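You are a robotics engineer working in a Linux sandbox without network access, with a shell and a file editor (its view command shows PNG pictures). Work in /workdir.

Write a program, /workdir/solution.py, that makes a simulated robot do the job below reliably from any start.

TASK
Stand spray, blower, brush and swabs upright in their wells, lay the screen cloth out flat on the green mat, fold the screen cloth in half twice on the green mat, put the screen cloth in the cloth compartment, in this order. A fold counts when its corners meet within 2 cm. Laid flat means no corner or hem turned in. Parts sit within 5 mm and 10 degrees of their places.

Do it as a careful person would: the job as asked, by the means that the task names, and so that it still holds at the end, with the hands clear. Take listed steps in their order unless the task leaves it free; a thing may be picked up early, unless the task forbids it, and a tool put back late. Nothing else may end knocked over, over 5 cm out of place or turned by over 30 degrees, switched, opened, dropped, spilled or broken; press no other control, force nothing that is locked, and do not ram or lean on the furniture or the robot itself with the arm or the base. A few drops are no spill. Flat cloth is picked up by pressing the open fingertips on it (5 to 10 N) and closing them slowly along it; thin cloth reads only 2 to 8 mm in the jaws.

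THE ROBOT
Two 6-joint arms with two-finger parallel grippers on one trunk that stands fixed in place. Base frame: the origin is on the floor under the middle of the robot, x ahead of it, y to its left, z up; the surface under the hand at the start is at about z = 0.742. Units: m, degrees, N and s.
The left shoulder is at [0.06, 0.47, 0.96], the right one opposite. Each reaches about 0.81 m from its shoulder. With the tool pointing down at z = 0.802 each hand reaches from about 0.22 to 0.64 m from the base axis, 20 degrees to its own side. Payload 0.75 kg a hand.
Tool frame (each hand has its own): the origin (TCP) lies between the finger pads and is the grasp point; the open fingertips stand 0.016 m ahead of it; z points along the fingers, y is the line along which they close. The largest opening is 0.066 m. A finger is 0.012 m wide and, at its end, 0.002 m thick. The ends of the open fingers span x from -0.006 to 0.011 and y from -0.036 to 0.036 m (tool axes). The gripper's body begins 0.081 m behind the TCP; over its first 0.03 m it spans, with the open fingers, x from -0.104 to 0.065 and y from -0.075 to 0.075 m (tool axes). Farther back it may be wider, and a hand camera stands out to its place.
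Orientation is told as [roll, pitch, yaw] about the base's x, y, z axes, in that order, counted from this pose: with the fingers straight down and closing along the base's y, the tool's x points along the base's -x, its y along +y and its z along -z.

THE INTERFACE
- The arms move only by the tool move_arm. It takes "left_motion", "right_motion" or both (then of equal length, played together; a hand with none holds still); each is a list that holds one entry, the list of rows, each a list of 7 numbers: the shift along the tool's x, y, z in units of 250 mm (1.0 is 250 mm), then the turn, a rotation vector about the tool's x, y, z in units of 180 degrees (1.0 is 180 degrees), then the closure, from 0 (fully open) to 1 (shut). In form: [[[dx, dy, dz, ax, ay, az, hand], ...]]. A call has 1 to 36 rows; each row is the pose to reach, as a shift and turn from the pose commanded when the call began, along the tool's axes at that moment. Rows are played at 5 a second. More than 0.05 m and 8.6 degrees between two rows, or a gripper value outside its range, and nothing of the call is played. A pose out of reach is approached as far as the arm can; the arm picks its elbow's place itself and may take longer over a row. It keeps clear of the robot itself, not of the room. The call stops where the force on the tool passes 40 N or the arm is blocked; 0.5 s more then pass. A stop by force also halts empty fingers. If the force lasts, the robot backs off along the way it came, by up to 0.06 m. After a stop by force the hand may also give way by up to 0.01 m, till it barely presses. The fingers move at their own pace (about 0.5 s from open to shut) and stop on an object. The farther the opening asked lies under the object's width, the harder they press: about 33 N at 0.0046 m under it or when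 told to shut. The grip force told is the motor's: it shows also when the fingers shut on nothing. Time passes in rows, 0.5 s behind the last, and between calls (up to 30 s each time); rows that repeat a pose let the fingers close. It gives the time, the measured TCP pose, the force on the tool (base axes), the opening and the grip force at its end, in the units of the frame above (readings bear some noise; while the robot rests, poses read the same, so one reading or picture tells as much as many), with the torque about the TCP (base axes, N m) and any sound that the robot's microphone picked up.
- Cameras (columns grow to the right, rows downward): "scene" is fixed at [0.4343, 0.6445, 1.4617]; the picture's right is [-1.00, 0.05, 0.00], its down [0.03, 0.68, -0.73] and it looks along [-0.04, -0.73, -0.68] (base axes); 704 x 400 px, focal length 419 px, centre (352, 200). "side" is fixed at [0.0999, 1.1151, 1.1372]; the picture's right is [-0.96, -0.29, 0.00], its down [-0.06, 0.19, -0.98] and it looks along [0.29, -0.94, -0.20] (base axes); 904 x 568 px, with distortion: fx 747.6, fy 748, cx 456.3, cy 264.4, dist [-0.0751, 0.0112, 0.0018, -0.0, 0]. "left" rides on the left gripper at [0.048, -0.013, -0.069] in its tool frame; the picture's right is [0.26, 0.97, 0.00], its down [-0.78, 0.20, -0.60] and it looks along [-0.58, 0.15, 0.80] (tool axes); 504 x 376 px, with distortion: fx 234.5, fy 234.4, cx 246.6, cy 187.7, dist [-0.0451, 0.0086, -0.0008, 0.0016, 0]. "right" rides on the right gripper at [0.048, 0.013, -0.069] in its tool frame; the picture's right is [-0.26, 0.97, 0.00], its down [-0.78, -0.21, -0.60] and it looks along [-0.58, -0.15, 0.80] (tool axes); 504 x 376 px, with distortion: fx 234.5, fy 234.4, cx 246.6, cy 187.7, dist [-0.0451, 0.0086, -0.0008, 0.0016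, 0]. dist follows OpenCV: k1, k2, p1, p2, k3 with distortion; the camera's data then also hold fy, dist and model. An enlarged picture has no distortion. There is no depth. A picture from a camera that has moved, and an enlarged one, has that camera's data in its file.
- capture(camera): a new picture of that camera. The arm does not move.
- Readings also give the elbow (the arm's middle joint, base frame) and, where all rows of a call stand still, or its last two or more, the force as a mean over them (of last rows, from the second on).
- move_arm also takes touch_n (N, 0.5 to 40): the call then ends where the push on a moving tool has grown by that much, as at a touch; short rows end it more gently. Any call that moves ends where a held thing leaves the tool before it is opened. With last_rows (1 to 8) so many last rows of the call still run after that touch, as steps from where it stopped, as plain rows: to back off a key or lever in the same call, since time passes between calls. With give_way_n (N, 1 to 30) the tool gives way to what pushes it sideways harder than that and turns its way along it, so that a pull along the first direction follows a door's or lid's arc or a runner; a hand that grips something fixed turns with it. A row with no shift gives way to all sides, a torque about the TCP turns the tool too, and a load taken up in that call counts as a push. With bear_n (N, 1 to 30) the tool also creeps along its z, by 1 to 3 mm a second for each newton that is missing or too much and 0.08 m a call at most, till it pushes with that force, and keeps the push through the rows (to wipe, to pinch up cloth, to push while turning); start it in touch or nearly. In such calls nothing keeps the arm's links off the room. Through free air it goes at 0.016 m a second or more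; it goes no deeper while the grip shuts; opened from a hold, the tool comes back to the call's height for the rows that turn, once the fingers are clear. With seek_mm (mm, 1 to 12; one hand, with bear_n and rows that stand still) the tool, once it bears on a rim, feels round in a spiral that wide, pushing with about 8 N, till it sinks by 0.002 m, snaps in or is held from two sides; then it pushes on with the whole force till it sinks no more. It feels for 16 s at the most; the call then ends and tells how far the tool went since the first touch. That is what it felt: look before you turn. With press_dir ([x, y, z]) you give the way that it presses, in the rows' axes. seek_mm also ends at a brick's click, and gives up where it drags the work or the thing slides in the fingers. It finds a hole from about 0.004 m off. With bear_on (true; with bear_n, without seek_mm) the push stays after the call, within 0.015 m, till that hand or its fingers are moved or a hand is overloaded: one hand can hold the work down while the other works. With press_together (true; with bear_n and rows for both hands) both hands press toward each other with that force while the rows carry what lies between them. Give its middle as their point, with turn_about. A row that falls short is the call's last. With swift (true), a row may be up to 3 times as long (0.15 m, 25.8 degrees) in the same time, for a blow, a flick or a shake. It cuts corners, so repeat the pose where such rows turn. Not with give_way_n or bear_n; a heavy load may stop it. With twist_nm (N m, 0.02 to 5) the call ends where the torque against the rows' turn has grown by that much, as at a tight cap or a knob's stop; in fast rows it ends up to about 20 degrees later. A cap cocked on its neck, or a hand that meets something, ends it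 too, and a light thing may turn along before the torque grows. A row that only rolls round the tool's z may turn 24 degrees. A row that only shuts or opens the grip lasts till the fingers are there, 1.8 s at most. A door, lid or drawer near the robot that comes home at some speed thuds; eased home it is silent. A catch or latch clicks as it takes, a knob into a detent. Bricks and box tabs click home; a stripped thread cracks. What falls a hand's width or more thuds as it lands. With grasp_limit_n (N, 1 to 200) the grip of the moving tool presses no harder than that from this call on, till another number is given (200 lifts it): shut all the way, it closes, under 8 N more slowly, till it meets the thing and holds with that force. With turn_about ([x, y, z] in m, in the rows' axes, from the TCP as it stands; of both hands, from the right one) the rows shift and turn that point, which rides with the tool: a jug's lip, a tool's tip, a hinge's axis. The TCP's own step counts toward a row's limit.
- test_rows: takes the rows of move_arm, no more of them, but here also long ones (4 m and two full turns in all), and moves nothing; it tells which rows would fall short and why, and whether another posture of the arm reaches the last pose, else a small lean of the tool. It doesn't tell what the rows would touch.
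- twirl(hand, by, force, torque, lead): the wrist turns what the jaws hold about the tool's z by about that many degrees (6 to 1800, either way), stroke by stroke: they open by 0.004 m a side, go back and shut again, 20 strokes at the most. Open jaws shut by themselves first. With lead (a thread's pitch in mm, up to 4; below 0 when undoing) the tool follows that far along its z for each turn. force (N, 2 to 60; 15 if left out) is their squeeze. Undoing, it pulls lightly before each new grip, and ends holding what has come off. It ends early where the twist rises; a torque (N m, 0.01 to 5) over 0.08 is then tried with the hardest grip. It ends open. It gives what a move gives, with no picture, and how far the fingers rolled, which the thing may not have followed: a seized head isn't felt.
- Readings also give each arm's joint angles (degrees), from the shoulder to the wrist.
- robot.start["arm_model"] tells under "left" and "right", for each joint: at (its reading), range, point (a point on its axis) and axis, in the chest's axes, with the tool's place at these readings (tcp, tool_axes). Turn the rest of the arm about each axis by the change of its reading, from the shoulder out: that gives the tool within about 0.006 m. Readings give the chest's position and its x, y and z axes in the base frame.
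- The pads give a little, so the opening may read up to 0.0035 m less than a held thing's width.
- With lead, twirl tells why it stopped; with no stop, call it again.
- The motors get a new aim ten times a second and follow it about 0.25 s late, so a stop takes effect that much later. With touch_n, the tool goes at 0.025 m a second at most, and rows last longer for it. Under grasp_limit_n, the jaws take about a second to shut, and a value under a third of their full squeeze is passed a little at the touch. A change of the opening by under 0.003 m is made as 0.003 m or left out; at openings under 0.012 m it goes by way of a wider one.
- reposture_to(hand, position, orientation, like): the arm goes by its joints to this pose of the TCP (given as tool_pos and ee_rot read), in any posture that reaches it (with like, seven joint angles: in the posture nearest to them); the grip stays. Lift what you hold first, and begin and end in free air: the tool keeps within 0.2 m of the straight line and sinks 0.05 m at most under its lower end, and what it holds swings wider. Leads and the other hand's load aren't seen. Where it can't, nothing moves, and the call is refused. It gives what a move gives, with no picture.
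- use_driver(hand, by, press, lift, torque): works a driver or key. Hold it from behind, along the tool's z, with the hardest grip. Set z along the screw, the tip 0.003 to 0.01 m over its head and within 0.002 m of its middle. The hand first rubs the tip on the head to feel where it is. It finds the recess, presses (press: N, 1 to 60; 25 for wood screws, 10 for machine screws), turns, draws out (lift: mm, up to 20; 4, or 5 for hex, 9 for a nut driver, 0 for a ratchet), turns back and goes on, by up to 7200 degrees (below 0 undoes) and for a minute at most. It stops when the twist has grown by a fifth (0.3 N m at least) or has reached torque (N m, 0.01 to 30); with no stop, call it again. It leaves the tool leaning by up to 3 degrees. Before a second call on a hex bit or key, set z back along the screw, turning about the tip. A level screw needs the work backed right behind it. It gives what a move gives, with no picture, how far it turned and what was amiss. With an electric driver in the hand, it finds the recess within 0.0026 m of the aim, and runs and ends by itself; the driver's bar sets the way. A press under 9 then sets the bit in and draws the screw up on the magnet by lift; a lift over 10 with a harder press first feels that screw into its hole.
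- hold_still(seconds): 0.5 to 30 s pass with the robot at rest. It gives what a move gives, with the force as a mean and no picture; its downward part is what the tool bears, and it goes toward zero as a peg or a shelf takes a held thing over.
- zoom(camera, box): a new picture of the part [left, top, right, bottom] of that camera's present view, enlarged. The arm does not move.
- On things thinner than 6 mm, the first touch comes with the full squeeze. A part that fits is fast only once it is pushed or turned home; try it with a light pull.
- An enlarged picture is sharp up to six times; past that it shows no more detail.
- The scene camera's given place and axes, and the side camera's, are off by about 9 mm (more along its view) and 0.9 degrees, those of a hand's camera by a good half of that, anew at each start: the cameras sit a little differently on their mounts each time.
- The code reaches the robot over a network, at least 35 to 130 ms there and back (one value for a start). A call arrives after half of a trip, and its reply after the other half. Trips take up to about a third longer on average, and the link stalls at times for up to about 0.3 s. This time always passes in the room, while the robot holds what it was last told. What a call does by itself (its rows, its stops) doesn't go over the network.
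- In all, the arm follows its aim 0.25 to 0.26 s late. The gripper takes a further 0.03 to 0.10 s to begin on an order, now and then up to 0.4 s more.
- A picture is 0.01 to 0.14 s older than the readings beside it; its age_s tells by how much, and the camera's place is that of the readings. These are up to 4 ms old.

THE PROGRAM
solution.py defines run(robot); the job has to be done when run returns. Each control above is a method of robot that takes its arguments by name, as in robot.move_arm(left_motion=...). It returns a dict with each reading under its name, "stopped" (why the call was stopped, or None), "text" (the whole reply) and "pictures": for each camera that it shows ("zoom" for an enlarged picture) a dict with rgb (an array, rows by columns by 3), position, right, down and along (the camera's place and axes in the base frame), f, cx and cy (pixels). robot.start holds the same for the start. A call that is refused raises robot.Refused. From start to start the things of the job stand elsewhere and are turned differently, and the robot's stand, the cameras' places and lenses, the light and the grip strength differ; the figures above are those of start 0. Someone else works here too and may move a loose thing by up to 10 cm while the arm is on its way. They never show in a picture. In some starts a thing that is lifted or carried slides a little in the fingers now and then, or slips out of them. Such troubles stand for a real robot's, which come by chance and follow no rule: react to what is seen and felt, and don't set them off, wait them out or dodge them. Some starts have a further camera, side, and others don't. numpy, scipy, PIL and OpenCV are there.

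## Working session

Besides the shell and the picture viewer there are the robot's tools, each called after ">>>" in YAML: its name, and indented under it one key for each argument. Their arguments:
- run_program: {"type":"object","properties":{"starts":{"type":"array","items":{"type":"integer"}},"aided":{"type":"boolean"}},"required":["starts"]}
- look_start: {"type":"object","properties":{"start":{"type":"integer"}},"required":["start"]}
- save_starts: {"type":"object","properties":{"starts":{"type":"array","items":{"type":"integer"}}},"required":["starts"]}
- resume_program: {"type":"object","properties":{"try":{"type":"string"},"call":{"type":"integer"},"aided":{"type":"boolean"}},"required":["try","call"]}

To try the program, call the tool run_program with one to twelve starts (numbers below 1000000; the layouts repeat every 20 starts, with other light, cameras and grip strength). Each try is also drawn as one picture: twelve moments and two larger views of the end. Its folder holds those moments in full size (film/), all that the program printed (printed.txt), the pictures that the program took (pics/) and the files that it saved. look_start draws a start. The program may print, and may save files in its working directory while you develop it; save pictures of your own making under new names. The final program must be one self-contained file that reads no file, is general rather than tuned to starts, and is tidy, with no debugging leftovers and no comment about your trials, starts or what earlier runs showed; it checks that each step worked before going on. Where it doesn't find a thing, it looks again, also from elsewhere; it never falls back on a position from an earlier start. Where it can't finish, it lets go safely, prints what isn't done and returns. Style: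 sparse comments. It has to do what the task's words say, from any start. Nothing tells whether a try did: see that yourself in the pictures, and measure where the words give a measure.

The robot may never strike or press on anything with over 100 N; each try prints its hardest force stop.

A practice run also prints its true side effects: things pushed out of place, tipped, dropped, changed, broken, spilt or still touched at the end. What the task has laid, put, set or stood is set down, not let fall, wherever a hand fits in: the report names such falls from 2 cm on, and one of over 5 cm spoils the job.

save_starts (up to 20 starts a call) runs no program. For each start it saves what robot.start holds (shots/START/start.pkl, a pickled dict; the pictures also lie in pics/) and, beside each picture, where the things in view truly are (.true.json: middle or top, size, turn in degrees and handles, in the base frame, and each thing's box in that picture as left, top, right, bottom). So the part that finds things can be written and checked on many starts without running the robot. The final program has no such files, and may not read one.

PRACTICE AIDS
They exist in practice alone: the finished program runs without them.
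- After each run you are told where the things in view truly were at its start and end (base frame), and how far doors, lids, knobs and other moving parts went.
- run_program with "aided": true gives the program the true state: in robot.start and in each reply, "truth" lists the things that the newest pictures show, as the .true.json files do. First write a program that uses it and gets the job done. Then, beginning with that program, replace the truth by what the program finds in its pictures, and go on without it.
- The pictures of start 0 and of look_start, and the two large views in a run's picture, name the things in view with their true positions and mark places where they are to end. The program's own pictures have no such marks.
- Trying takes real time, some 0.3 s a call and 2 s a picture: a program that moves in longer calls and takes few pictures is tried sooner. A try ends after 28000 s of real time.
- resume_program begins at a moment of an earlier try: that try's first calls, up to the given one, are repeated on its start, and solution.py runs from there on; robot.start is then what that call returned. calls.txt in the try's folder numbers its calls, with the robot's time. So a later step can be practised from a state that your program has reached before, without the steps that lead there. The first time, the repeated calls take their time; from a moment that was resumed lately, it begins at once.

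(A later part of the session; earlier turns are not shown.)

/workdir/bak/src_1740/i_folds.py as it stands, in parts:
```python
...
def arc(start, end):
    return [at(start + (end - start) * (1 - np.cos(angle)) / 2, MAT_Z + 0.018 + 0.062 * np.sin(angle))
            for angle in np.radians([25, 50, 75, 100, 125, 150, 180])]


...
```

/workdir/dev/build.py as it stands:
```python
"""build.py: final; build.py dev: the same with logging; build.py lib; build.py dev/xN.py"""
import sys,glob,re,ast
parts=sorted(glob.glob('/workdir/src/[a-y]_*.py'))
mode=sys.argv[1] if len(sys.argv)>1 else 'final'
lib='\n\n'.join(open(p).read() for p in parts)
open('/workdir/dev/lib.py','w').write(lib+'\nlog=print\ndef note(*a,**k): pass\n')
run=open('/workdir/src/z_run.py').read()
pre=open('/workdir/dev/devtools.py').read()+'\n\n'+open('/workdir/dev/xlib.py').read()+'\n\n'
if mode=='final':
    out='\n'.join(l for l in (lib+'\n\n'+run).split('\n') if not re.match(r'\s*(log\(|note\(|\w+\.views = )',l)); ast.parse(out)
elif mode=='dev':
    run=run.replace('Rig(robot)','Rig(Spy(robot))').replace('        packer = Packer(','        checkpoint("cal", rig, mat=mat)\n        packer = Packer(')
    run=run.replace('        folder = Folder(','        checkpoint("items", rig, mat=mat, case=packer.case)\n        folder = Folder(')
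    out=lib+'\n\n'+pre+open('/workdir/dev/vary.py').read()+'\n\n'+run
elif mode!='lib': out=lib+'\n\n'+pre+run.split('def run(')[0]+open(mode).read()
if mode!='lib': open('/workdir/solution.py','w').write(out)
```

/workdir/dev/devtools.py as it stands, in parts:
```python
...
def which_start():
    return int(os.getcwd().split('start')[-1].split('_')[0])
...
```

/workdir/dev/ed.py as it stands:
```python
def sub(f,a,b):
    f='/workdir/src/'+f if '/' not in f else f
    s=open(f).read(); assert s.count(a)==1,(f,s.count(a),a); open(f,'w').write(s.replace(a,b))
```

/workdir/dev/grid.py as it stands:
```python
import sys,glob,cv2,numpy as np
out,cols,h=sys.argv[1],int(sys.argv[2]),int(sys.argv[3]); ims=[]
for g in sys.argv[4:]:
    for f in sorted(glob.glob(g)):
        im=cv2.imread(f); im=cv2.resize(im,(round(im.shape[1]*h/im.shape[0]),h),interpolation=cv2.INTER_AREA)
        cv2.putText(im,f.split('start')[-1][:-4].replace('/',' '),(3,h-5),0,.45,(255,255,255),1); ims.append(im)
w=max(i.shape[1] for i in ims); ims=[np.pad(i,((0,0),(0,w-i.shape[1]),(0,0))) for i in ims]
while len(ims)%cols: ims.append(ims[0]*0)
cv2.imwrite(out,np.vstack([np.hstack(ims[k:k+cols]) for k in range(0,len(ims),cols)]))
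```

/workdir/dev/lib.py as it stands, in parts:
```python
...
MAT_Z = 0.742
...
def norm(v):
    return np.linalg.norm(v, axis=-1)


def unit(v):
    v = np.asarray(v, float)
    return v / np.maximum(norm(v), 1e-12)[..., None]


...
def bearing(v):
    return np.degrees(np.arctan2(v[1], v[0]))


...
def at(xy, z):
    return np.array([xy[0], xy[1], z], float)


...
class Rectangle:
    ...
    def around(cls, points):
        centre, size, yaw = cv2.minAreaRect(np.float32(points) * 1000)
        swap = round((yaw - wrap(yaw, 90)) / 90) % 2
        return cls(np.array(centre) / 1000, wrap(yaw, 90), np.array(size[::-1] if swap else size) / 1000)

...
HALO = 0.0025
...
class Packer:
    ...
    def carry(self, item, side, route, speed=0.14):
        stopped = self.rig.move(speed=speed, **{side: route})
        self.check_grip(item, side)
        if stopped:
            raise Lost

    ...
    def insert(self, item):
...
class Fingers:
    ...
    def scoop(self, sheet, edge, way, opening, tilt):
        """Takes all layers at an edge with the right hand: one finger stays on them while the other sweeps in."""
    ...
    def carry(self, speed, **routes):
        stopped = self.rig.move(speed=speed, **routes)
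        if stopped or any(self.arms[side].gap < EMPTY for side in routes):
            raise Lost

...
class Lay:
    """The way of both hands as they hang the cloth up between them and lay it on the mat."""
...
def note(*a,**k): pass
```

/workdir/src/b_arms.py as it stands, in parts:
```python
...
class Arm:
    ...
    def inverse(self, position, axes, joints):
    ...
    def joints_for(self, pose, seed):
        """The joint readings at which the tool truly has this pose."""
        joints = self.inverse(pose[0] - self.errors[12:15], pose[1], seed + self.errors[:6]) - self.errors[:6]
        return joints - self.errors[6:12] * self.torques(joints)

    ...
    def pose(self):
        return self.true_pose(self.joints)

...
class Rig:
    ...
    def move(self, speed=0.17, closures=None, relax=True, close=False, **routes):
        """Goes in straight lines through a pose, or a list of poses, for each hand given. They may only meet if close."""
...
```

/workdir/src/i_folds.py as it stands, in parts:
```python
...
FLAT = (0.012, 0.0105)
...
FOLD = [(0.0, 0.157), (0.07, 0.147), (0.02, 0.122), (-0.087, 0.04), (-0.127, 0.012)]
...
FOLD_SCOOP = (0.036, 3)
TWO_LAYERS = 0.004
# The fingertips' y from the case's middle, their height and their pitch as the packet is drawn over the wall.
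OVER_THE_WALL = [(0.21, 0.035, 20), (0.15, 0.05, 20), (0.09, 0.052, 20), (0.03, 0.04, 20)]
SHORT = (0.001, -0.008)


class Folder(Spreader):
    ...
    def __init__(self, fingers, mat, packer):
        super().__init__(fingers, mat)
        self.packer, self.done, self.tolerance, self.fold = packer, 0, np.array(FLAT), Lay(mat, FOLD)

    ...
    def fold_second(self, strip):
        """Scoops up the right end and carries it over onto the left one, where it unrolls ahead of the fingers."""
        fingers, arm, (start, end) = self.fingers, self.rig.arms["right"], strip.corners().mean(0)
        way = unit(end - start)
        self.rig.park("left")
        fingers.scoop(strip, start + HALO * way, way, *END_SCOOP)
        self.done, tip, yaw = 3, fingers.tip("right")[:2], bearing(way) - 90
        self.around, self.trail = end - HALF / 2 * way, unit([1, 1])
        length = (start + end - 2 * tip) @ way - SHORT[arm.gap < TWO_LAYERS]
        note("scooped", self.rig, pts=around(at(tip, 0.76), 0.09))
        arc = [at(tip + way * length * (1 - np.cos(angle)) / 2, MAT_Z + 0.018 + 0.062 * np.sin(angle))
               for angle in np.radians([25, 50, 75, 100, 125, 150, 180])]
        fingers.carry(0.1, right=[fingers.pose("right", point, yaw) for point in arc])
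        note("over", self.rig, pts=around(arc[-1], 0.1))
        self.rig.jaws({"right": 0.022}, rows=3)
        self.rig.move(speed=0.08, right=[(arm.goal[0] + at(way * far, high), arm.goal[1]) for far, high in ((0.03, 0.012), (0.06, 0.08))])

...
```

```bash
cd /workdir; for s in 94 95 85 92; do echo == $s; sed -E 's/np.float64\(([^)]*)\)/\1/g' runs/082_start$s/log.txt | awk '/STRIP/{f=1} f' | grep -vE "^n[0-9]+_seated|^find" | cut -c1-330 | sed -E 's/\[\[.*\]\] [0-9.]+ //' | head -24; done
```

```text
== 94
n50_look c 418 t 747.3 w 1370 STRIP [6, 4, 3]=7 [1, 12, 11]=16 [0.066, 0.066] ('area 0.508', [0.15, 0.301])
misfit 0.147 0.294 [0.005 0.011] -0.3
shift [0. 0.] 0.86 70
scooped 0.0068 0.025851985339464336
n51_scooped c 428 t 763.8 w 1388 STRIP [5, 3, 3]=6 [7, 11, 13]=18 [0.066, 0.0068] 
n52_over c 430 t 768.8 w 1401 PACKET max 57 [[6, 26, 4], [-2, -19, 34], [-5, -30, 14], [1, 23, 1]] top 48 [0.066, 0.0068] 
n53_look c 441 t 781.7 w 1416 PACKET max 13 [[3, -1, 2], [-1, 1, 2], [1, 2, 13], [-3, -4, 1]] top 24 [0.066, 0.066] ('area 0.251', [0.156, 0.152])
misfit 0.147 0.147 [0.013 0.011] 0.1
   [443] move_arm stopped: stopped in row 14 (right hand): the arm was blocked; the commanded pose is now the measured one
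items [(0.45, array([ 0.52 , -0.38 ,  0.744])), (0.82, array([ 0.519, -0.44 ,  0.744])), (0.74, array([ 0.519, -0.495,  0.744])), (0.59, array([ 0.519, -0.538,  0.744]))]
case [ 0.418 -0.459] -0.2869441709906795 0.768 0.6400332670413277
   [446] move_arm note: right hand out of reach, approached as far as the arm can: row 1 (row 1: joint 3, 5 at its end (1 is at the shoulder); short by 0.043 m and 2.0 degrees)
shift [0. 0.] 0.0 0
LOST ['File line 1766, in scoop', 'File line 1730, in approach', 'File line 1211, in shift_in']
   [449] move_arm stopped: stopped in row 2 (right hand): the arm was blocked; the commanded pose is now the measured one
   [452] move_arm note: right hand out of reach, approached as far as the arm can: row 1 (row 1: joint 3 at its end (1 is at the shoulder); short by 0.026 m and 4.0 degrees)
   [458] move_arm stopped: stopped in row 13 (right hand): the arm was blocked; the commanded pose is now the measured one
n54_look c 467 t 814.5 w 1446 PACKET max 13 [[3, -1, 2], [-1, 1, 2], [1, 2, 13], [-3, -4, 1]] top 24 [0.066, 0.066] ('area 0.248', [0.154, 0.152])
misfit 0.147 0.147 [0.015 0.013] 0.2
   [469] move_arm stopped: stopped in row 14 (right hand): the arm was blocked; the commanded pose is now the measured one
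items [(0.5, array([ 0.519, -0.382,  0.744])), (0.83, array([ 0.518, -0.44 ,  0.744])), (0.72, array([ 0.518, -0.495,  0.744])), (0.61, array([ 0.518, -0.538,  0.744]))]
case [ 0.417 -0.46 ] 0.0911096136181726 0.768 0.6693970053726143
shift [0. 0.] 0.0 66
LOST ['File line 1766, in scoop', 'File line 1730, in approach', 'File line 1211, in shift_in']
== 95
n47_look c 376 t 715.2 w 1288 STRIP [4, 4, 1]=5 [7, 8, 8]=13 [0.066, 0.066] ('area 0.507', [0.151, 0.306])
misfit 0.147 0.294 [0.007 0.005] -0.9
shift [ 0.    -0.001] 0.87 70
scooped 0.0031 0.024779700696861747
n48_scooped c 389 t 736.0 w 1316 STRIP [3, 3, 1]=4 [7, 10, 16]=20 [0.066, 0.0031] 
n49_over c 391 t 741.0 w 1333 PACKET max 53 [[-12, -26, 39], [-5, 17, 30], [10, 7, 2], [7, 3, 1]] top 40 [0.066, 0.0031] 
   [393] move_arm note: right hand out of reach, approached as far as the arm can: row 2 (row 2: joint 2 at its end (1 is at the shoulder); short by 0.004 m and 0.0 degrees)
   [399] move_arm stopped: stopped in row 5 (right hand): the force on the tool passed its limit at 40 N (the readings are from after the stop); the commanded pose is now the measured one
n50_look c 402 t 750.5 w 1349 PACKET max 23 [[-5, 1, 12], [3, 14, 1], [3, -5, 2], [0, -9, 1]] top 24 [0.066, 0.0657] ('area 0.282', [0.16, 0.17])
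misfit 0.147 0.147 [0.017 0.019] 1.2
   [407] move_arm stopped: stopped in row 15 (right hand): the arm was blocked; the commanded pose is now the measured one
items [(0.51, array([ 0.504, -0.366,  0.744])), (0.38, array([ 0.514, -0.4  ,  0.744])), (0.0, array([ 0.509, -0.462,  0.744])), (0.0, array([ 0.509, -0.506,  0.744]))]
case [ 0.407 -0.427] 0.0 0.768 0.0
   [411] move_arm note: right hand out of reach, approached as far as the arm can: row 1 (row 1: joint 3 at its end (1 is at the shoulder); short by 0.046 m and 2.0 degrees)
items [(0.56, array([ 0.51 , -0.373,  0.744])), (0.38, array([ 0.514, -0.4  ,  0.744])), (0.0, array([ 0.511, -0.462,  0.744])), (0.0, array([ 0.511, -0.506,  0.744]))]
case [ 0.41  -0.427] 0.0 0.768 0.0
   [414] move_arm stopped: stopped in row 7 (right hand): the arm was blocked; the commanded pose is now the measured one
items [(0.58, array([ 0.521, -0.381,  0.744])), (0.87, array([ 0.519, -0.437,  0.748])), (0.73, array([ 0.517, -0.49 ,  0.744])), (0.29, array([ 0.518, -0.548,  0.744]))]
case [ 0.417 -0.452] -2.0464461610083333 0.768 0.6621136034518408
   [417] move_arm stopped: stopped in row 14 (right hand): the arm was blocked; the commanded pose is now the measured one
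   [419] move_arm note: right hand out of reach, approached as far as the arm can: row 1 (row 1: joint 3, 5 at its end (1 is at the shoulder); short by 0.045 m and 3.0 degrees)
shift [0.    0.007] 0.79 66
scooped 0.0029 0.035401311058559634
n51_scooped c 430 t 797.1 w 1402 PACKET max 24 [[-5, 3, 10], [2, 14, 1], [3, -5, 2], [1, -10, 1]] top 37 [0.066, 0.0029] 
== 85
n47_look c 373 t 711.9 w 1384 STRIP [2, 1, 6]=6 [-2, 16, 24]=28 [0.0659, 0.0659] ('area 0.505', [0.15, 0.3])
misfit 0.147 0.294 [0.005 0.011] 0.0
shift [0. 0.] 0.86 70
scooped 0.0051 0.027036177043593648
n48_scooped c 382 t 727.2 w 1407  [0.0659, 0.0051] 
n49_over c 384 t 732.3 w 1422 PACKET max 57 [[-4, -36, 18], [14, 16, 2], [15, 16, 8], [-25, 5, 13]] top 38 [0.0659, 0.0051] 
   [386] move_arm note: right hand out of reach, approached as far as the arm can: row 2 (row 2: joint 2 at its end (1 is at the shoulder); short by 0.005 m and 0.0 degrees)
n50_look c 393 t 742.4 w 1436 PACKET max 49 [[-7, -8, 47], [13, 2, 2], [13, 3, 9], [-19, 2, 5]] top 47 [0.0659, 0.0659] ('area 0.241', [0.156, 0.147])
misfit 0.147 0.147 [0.021 0.01 ] 0.0
items [(0.66, array([ 0.52 , -0.371,  0.744])), (0.89, array([ 0.526, -0.435,  0.744])), (0.75, array([ 0.525, -0.488,  0.744])), (0.6, array([ 0.526, -0.531,  0.744]))]
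case [ 0.424 -0.453] 0.1295917120242791 0.768 0.6808628335527355
shift [ 0.    -0.004] 0.83 66
scooped 0.0091 0.02167057283941416
n51_scooped c 404 t 761.9 w 1465 PACKET max 44 [[-5, -5, 43], [12, 2, 2], [12, 2, 9], [-19, 0, 4]] top 43 [0.0659, 0.0091] 
n52_inside c 406 t 769.4 w 1486 PACKET max 15 [[0, -8, 16], [0, 1, 4], [1, 2, 9], [-2, 5, 10]] top 33 [0.0659, 0.0091] 
items [(0.65, array([ 0.518, -0.37 ,  0.744])), (0.88, array([ 0.526, -0.435,  0.744])), (0.75, array([ 0.524, -0.488,  0.744])), (0.62, array([ 0.526, -0.531,  0.744]))]
case [ 0.424 -0.454] 0.19321762639168583 0.768 0.677979451533124
n57_stowed c 413 t 776.5 w 1500 PACKET max 15 [[0, -8, 16], [0, 1, 4], [1, 2, 9], [-2, 5, 10]] top 23 [0.0659, 0.0656] ('area 0.242', [0.153, 0.148])
off [-0.007  0.008] 3.0903035489928357 (0.019460330580415935, 0.010214370615969463)
The kit is packed.
== 92
n50_look c 395 t 686.6 w 1256 STRIP [6, -1, 1]=6 [6, -6, 5]=9 [0.066, 0.066] ('area 0.503', [0.148, 0.298])
misfit 0.147 0.294 [0.007 0.005] 0.0
shift [0. 0.] 0.87 66
scooped 0.0026 0.026991647267430363
n51_scooped c 406 t 704.4 w 1280 STRIP [8, -8, 5]=12 [10, -1, 20]=22 [0.066, 0.0026] 
n52_over c 408 t 709.3 w 1297 PACKET max 44 [[-5, 4, 1], [3, -4, 19], [1, 5, 45], [2, -4, 6]] top 50 [0.066, 0.0026] 
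   [410] move_arm note: right hand out of reach, approached as far as the arm can: row 3 (row 3: joint 2 at its end (1 is at the shoulder); short by 0.008 m and 0.0 degrees)
n53_look c 417 t 718.6 w 1310 PACKET max 33 [[-7, -3, 1], [2, -8, 6], [4, 22, 1], [0, -11, 1]] top 28 [0.066, 0.066] ('area 0.270', [0.154, 0.165])
misfit 0.147 0.147 [0.017 0.022] -0.2
items [(0.74, array([ 0.518, -0.375,  0.744])), (0.91, array([ 0.519, -0.431,  0.744])), (0.77, array([ 0.518, -0.484,  0.744])), (0.65, array([ 0.519, -0.529,  0.744]))]
case [ 0.417 -0.449] 0.09674379887754014 0.768 0.8121523518174747
shift [-0.001 -0.003] 0.8 67
scooped 0.0039 0.024739052533492255
n54_scooped c 427 t 735.0 w 1336 PACKET max 33 [[-7, -3, 1], [4, -9, 6], [3, 23, 1], [0, -10, 1]] top 38 [0.066, 0.0039] 
n55_inside c 429 t 742.6 w 1359 PACKET max 47 [[-5, 5, 3], [9, -21, 9], [-4, 24, 3], [1, -8, 5]] top 42 [0.066, 0.0039] 
items [(0.72, array([ 0.518, -0.374,  0.744])), (0.89, array([ 0.518, -0.43 ,  0.744])), (0.77, array([ 0.519, -0.483,  0.744])), (0.65, array([ 0.52 , -0.528,  0.744]))]
case [ 0.417 -0.45 ] 0.6462861204738317 0.768 0.8008846475398329
n60_stowed c 436 t 749.3 w 1370 PACKET max 47 [[-5, 5, 3], [9, -20, 9], [-4, 25, 3], [1, -9, 5]] top 33 [0.066, 0.0659] ('area 0.256', [0.154, 0.169])
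off [-0.007 -0.003] 5.162411580026657 (0.019044927544534573, 0.013280832715651291)
The kit is packed.
```

```bash
cd /workdir; sed -n '392,408p' runs/082_start95/calls.txt | cut -c1-260; echo; sed -n '431,447p' runs/082_start94/calls.txt | cut -c1-260; ls runs/082_start95/pics | tail -32 | grep png | tr '\n' ' '; echo;  ls runs/082_start94/pics | tail -50 | grep png | tr '\n' ' '
```

```text
392 742.7 s move_arm
393 743.9 s move_arm
394 744.9 s reposture_to
395 746.3 s move_arm
396 747.1 s reposture_to
397 748.1 s move_arm
398 749.0 s reposture_to
399 750.5 s move_arm
400 750.6 s capture
401 750.8 s capture
402 750.9 s zoom
403 752.4 s reposture_to
404 753.5 s move_arm
405 754.3 s reposture_to
406 755.1 s reposture_to
407 759.3 s move_arm
408 759.4 s capture

431 770.2 s move_arm
432 773.1 s move_arm
433 774.0 s reposture_to
434 775.4 s move_arm
435 776.3 s reposture_to
436 777.3 s move_arm
437 778.2 s reposture_to
438 781.7 s move_arm
439 781.8 s capture
440 782.0 s capture
441 782.1 s zoom
442 783.4 s reposture_to
443 787.4 s move_arm
444 787.5 s capture
445 791.4 s reposture_to
446 792.8 s move_arm
447 792.9 s capture
416_right.png 417_zoom.png 420_right.png 431_zoom.png 433_zoom.png 442_left.png 443_right.png 444_zoom.png 450_right.png 454_right.png 458_right.png 465_right.png 473_zoom.png 475_zoom.png 483_right.png 484_scene.png 
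487_left.png 488_right.png 489_zoom.png 492_right.png 495_right.png 501_left.png 502_right.png 503_zoom.png 507_left.png 508_right.png 509_zoom.png 514_left.png 515_right.png 516_zoom.png 519_right.png 522_right.png 526_left.png 527_right.png 528_zoom.png 530_right.png 532_right.png 540_zoom.png 542_zoom.png 548_right.png 549_scene.png 
```

```bash
cd /workdir; python3 dev/grid.py tmp/g1.png 3 376 runs/082_start95/pics/{443_right,444_zoom,450_right,484_scene}.png runs/082_start94/pics/{488_right,492_right,495_right,549_scene}.png runs/082_start95/film/*1[01]*; ls runs/082_start95/film; cat runs/082_start95/pics/484_scene.json; cat runs/082_start94/pics/549_scene.json; for f in runs/082_start95/pics/{443,450,454,458}_right.json runs/082_start94/pics/{488,492,495}_right.json; do cut -c1-150 $f; echo; done
```

```text
00_0s.png
01_29s.png
02_86s.png
03_126s.png
04_181s.png
05_269s.png
06_349s.png
07_451s.png
08_531s.png
09_624s.png
10_770s.png
11_819s.png
{"position": [0.7835, 0.4194, 1.6173], "right": [-0.7414, 0.6711, 0.0], "down": [0.5412, 0.5979, -0.5912], "along": [-0.3968, -0.4384, -0.8065], "f": 346.1, "cx": 352.0, "cy": 200.0, "age_s": 0.083}{"position": [0.7551, -0.5206, 1.668], "right": [0.7071, 0.7071, 0.0], "down": [0.5947, -0.5947, -0.541], "along": [-0.3825, 0.3825, -0.841], "f": 385.6, "cx": 352.0, "cy": 200.0, "age_s": 0.027}{"position": [0.3293, 0.0507, 0.9593], "right": [0.0061, 0.994, 0.1091], "down": [0.7186, -0.0802, 0.6908], "along": [0.6954, 0.0742, -0.7148], "f": 2

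{"position": [0.3551, -0.02, 1.0085], "right": [0.0342, 0.9943, -0.1012], "down": [0.8095, 0.0319, 0.5863], "along": [0.5862, -0.1019, -0.8038], "f": 

{"position": [0.3551, -0.0204, 1.0186], "right": [0.0329, 0.9956, -0.0878], "down": [0.8036, 0.0259, 0.5947], "along": [0.5943, -0.0901, -0.7991], "f"

{"position": [0.5484, -0.4716, 1.0735], "right": [0.2885, 0.9471, -0.1399], "down": [0.8546, -0.1889, 0.4837], "along": [0.4317, -0.2592, -0.8639], "f

{"position": [0.318, -0.1078, 1.1919], "right": [-0.6275, 0.7776, -0.0388], "down": [0.5493, 0.4775, 0.6857], "along": [0.5518, 0.409, -0.7268], "f": 

{"position": [0.5235, -0.3711, 1.1232], "right": [0.0659, 0.9927, -0.1005], "down": [0.8237, 0.0027, 0.5671], "along": [0.5632, -0.1202, -0.8175], "f"

{"position": [0.5265, -0.3713, 1.1159], "right": [0.062, 0.9922, -0.1081], "down": [0.8335, 0.0082, 0.5525], "along": [0.549, -0.1243, -0.8265], "f": 
```

View /workdir/tmp/g1.png

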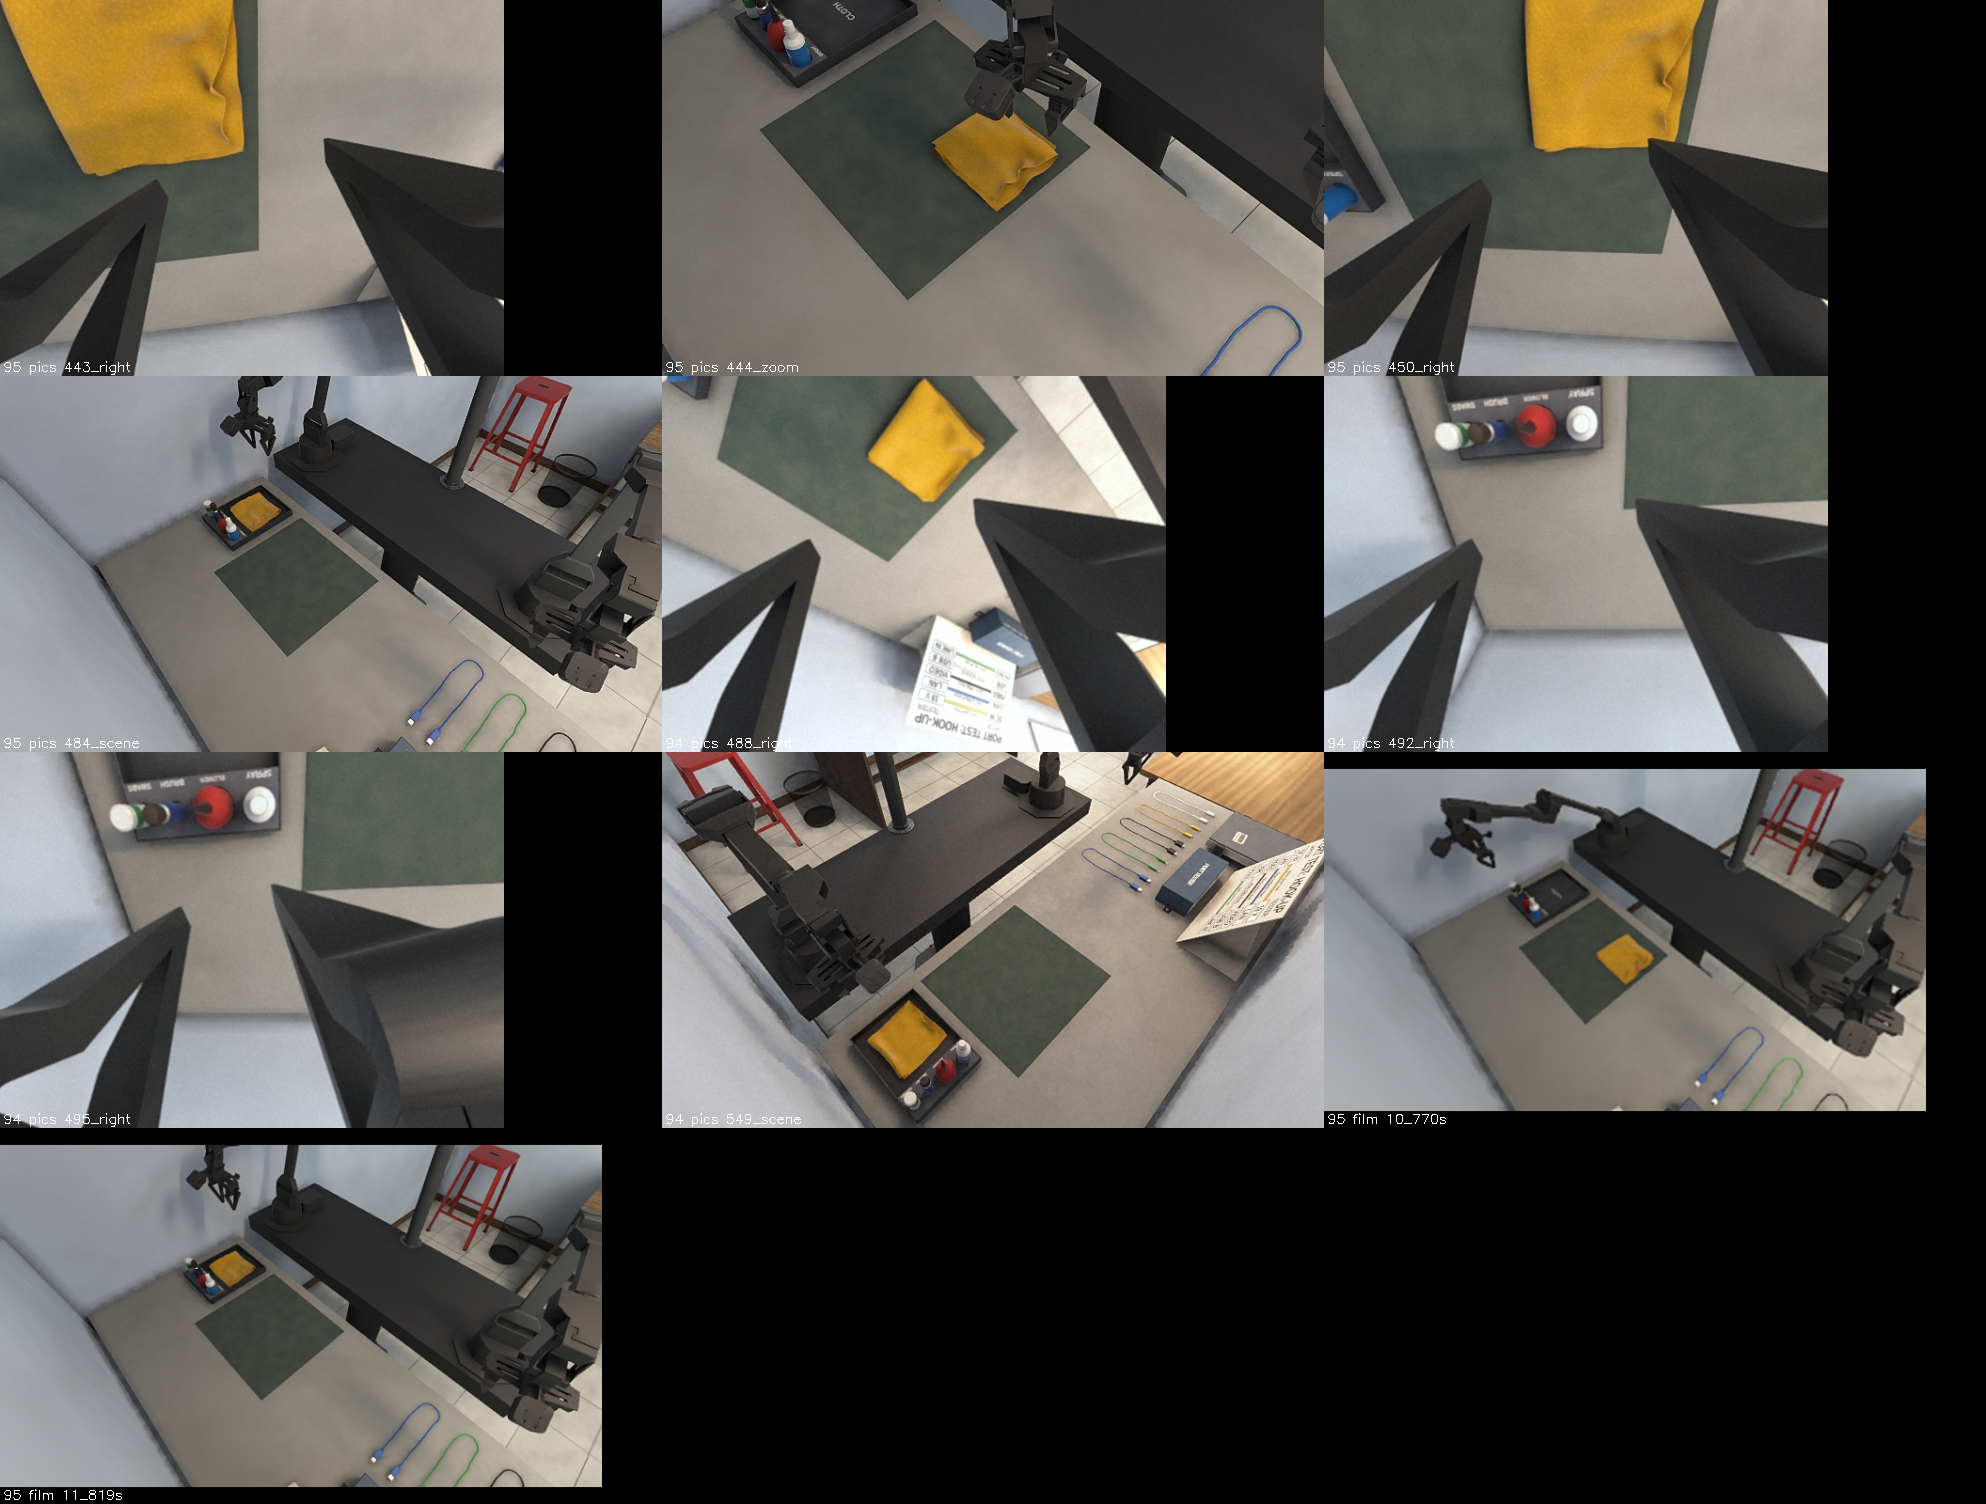

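```bash
cd /workdir; python3 - <<'E'
import sys; sys.path.insert(0,'dev')
from ed import sub
sub('src/b_arms.py',"""        \"\"\"The joint readings at which the tool truly has this pose.\"\"\"
        joints = self.inverse(pose[0] - self.errors[12:15], pose[1], seed + self.errors[:6]) - self.errors[:6]""",
"""        \"\"\"The joint readings at which the tool truly has this pose, or comes near it with the elbow still bent.\"\"\"
        stretch = pose[0] - self.hand_length * pose[1][:, 2] - self.shoulder
        position = pose[0] - self.errors[12:15] - unit(stretch) * max(0.0, norm(stretch) - self.span + 0.01)
        joints = self.inverse(position, pose[1], seed + self.errors[:6]) - self.errors[:6]""")
sub('src/i_folds.py',"""        self.rig.move(speed=0.08, right=[(arm.goal[0] + at(way * far, high), arm.goal[1]) for far, high in ((0.03, 0.012), (0.06, 0.08))])""",
"""        self.rig.move(speed=0.08, right=[fingers.pose("right", arc[-1] + at(way * far, high), yaw) for far, high in LEAVE])""")
sub('src/i_folds.py',"SHORT = (0.001, -0.008)","SHORT = (0.001, -0.008)\nLEAVE = [(0.03, 0.012), (0.06, 0.08)]")
E
cat dev/ears.py | head -30; python3 dev/ears.py runs/082_start85 runs/082_start91 runs/082_start94 runs/082_start86 runs/082_start88 runs/082_start87 runs/082_start89
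```

```text
import sys,re,numpy as np
for d in sys.argv[1:]:
    t=open(d+'/log.txt').read(); t=t[t.find('CHECKPOINT items'):]; out=[]
    for l in t.split('\n'):
        m=re.match(r'n(\d+)_(look|hung) c (\d+) t [\d.]+ w \d+ +(\[\[.*?\]\]) ([\d.]+)',l)
        if not m: continue
        c=np.array(eval(m[4]))
        if m[2]=='hung' and c[:,2].max()>.95:
            out.append('n%s[%s]'%(m[1],' '.join('%d:%d'%(k,c[k,2]*1000-1000) for k in range(4) if c[k,2]>.96)))
        elif m[2]=='look': out.append('%s(%d,%d)'%(m[5][1:],c[1,2]*1000-742,c[3,2]*1000-742))
    print(d[-2:],' '.join(out))
85 .2(-1,40) .43(2,4) .45(2,1) .4(-1,1) n42[0:-15 2:18] .6(1,1) n44[0:-12 1:-11] .99(1,25) .52(2,25) .26(2,5)
91 .27(-1,-1) .46(-1,0) n43[0:-23 2:38] .61(2,2) n45[0:-15 3:10] .0(14,1) .52(15,1) .26(1,1)
94 .23(-1,-1) .49(12,-1) .43(1,10) n41[1:18 3:-3] .64(1,10) n43[2:-14 3:18] .91(10,9) .98(10,9) n46[2:-12 3:-8] .93(10,8) .98(10,9) .52(12,1) .26(2,1) .26(2,1) .26(2,1)
86 .23(-1,-1) .37(6,-1) .54(1,5) n41[1:16 3:4] .53(6,-1) n43[2:14 3:37] .83(8,5) n45[0:-10 1:-17] .0(4,11) .51(1,13) .28(15,4)
88 .2(-1,38) .35(-1,0) .37(2,1) .34(3,1) n41[0:36 2:8] .46(1,4) n43[2:22 3:36] .91(-1,5) n45[0:30 1:-31] .82(7,4) n47[2:-2 3:-12] .92(12,3) .0(10,4) .51(11,1) .28(3,10)
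87 .26(-1,-1) .57(1,-1) n39[1:-5 3:28] .53(9,5) n41[0:42 1:56] .83(36,6) n43[2:-19 3:-14] .0(3,8) .52(3,1) .27(13,1)
89 .23(-1,1) .28(-1,-1) .29(1,-1) .32(-1,-1) .37(-1,-1) n42[0:-2 2:31] .5(1,2) n44[0:-28 1:-9] .97(1,1) n46[2:32 3:4] .89(-1,1) n48[0:14 1:-10] .96(1,1) .98(1,1) .5(3,3) .28(1,16) .28(3,15) .34(1,13)
```

```bash
cd /workdir; python3 dev/grid.py tmp/g1.png 7 300 runs/082_start85/n{38,39,40,41,43,45,47}_look.png runs/082_start90/n{40,41,42,43,45,46,48}_look.png runs/082_start91/n{41,42,44,46,48}_look.png runs/082_start94/n{48,50}_look.png; ls runs/082_start90/*look.png runs/082_start91/*look.png | xargs -n1 basename | tr '\n' ' '
```

```text
n37_look.png n38_look.png n39_look.png n40_look.png n41_look.png n43_look.png n45_look.png n46_look.png n48_look.png n50_look.png n53_look.png n41_look.png n42_look.png n44_look.png n46_look.png n48_look.png n51_look.png 
```

View /workdir/tmp/g1.png

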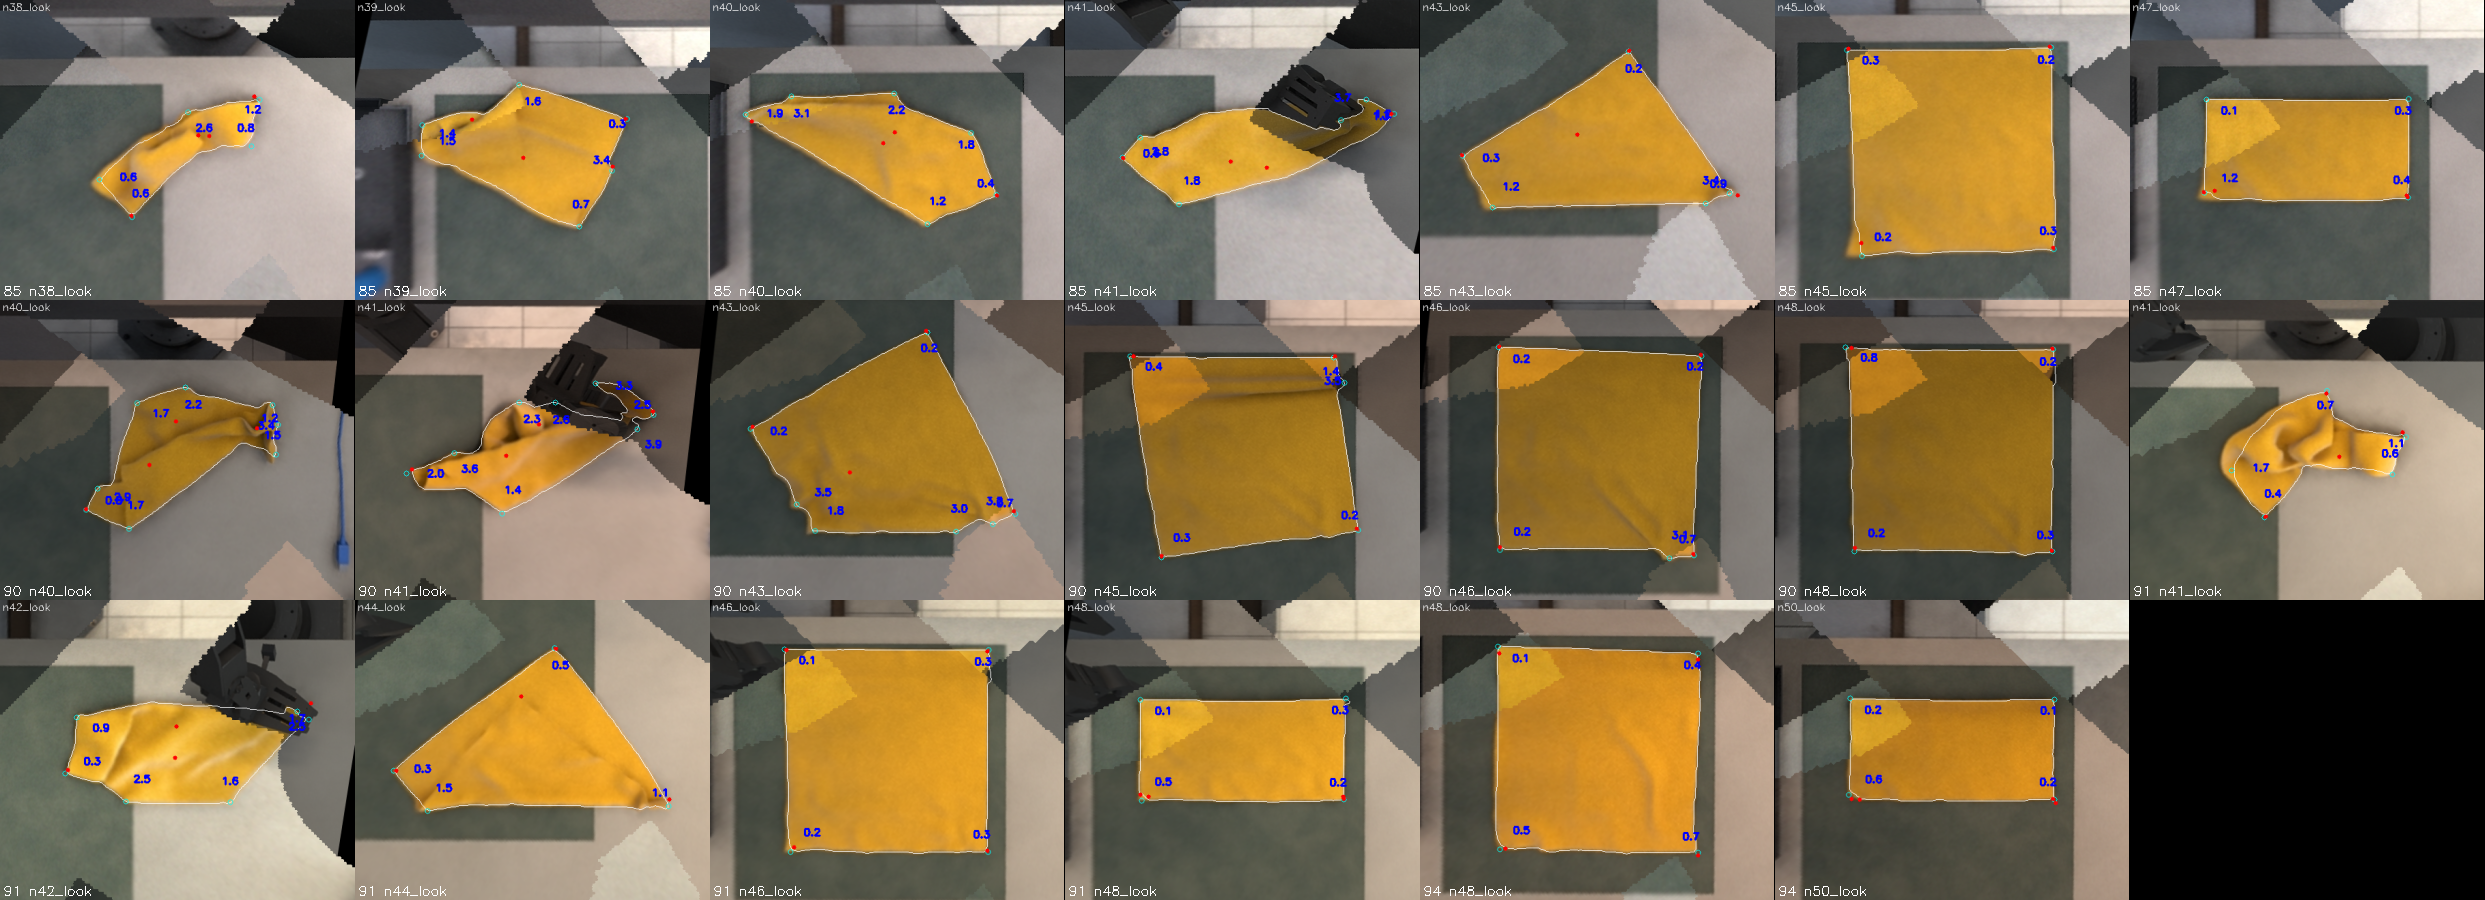

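```bash
cd /workdir; python3 - <<'E'
import sys; sys.path.insert(0,'dev')
from ed import sub
sub('src/i_folds.py',"""        fingers.scoop(strip, start + HALO * way, way, *END_SCOOP)
        self.done, tip, yaw = 3, fingers.tip("right")[:2], bearing(way) - 90
""","""        fingers.scoop(strip, start + HALO * way, way, END_SCOOP[0] + 0.005 * self.slips, END_SCOOP[1])
        tip, yaw = fingers.tip("right")[:2], bearing(way) - 90
        if arm.gap < TWO_LAYERS and self.slips < 2:
            self.slips += 1
            note("thin", self.rig, pts=around(at(tip, 0.76), 0.09))
            return fingers.carry(0.06, right=[fingers.pose("right", at(start, MAT_Z + 0.008), yaw)])
        self.done, self.slips = 3, 0
""")
sub('src/i_folds.py',"self.packer, self.done, self.tolerance, self.fold = packer, 0, np.array(FLAT), Lay(mat, FOLD)","self.packer, self.done, self.slips, self.tolerance, self.fold = packer, 0, 0, np.array(FLAT), Lay(mat, FOLD)")
sub('src/i_folds.py',"TWO_LAYERS = 0.004","TWO_LAYERS = 0.0036")
sub('src/i_folds.py',"SHORT[arm.gap < TWO_LAYERS]","SHORT")
sub('src/i_folds.py',"SHORT = (0.001, -0.008)","SHORT = 0.001")
sub('src/i_folds.py',"arc[-1] + at(way * far, high), yaw) for far, high in LEAVE])","arc[-1] + at(way * (inset + far), high), yaw) for far, high in LEAVE])")
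sub('src/i_folds.py',"LEAVE = [(0.03, 0.012), (0.06, 0.08)]","LEAVE = [(0.004, 0.01), (0.034, 0.08)]")
sub('src/i_folds.py',"""        length = (start + end - 2 * tip) @ way - SHORT""","""        inset = (tip - start) @ way
        length = norm(end - start) - 2 * inset - SHORT""")
E
cat > dev/vary.py <<'E'
ROUNDS=12
END_SCOOP=FOLD_SCOOP=((.041,.045,.049)[which_start()%3],3)
E
python3 dev/build.py dev; cat dev/t27.py | head -30; timeout 300 python3 dev/t27.py runs/082_start84 2>&1 | tail -5 | cut -c1-200
```

```text
exec(open('/workdir/dev/mock.py').read())
run=sys.argv[1]; D=mocked(run); fs=sorted(glob.glob(run+'/n*_look.pkl')); it=iter(fs); cur=[None]
def see_cloth(rig,around,sides=HANDS,distance=.48,z=CLOTH_Z):
    f=next(it); s,t=sheet_of(f); cur[0]=s; rig.lift(*sides,height=.9)
    rig.move(speed=.22,closures=dict.fromkeys(sides,0.0),**{side:rig.vantage(side,at(s.centre,z),distance) for side in sides}); print(f[-12:],t.get('lies_open'),sides,round(rig.robot.t)); return s
Rig.look=lambda s,c,box=None:cur[0].views[-1]
import contextlib as C
class S(C.suppress):
    def __exit__(s,t,v,tb):
        if t is Lost and traceback.extract_tb(tb)[0].name=='work': print('  LOST',[f.name for f in traceback.extract_tb(tb)])
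        return super().__exit__(t,v,tb)
C.suppress=S
Packer.find_case=lambda s:cur[0].views[0]; Packer.confirm=lambda s,v:None
try: D.work()
except StopIteration: pass
misfit 0.147 0.294 [0.158 0.009] 0.0
misfit 0.294 0.294 [0.158 0.009] 0.0
draw [1.    0.002] 0 [(array([0.472, 0.06 ]), np.float64(0.15)), (array([ 0.475, -0.087]), np.float64(0.52))]
pinched [('left', 0.003)]
hanging 0.2 true 1.17
```

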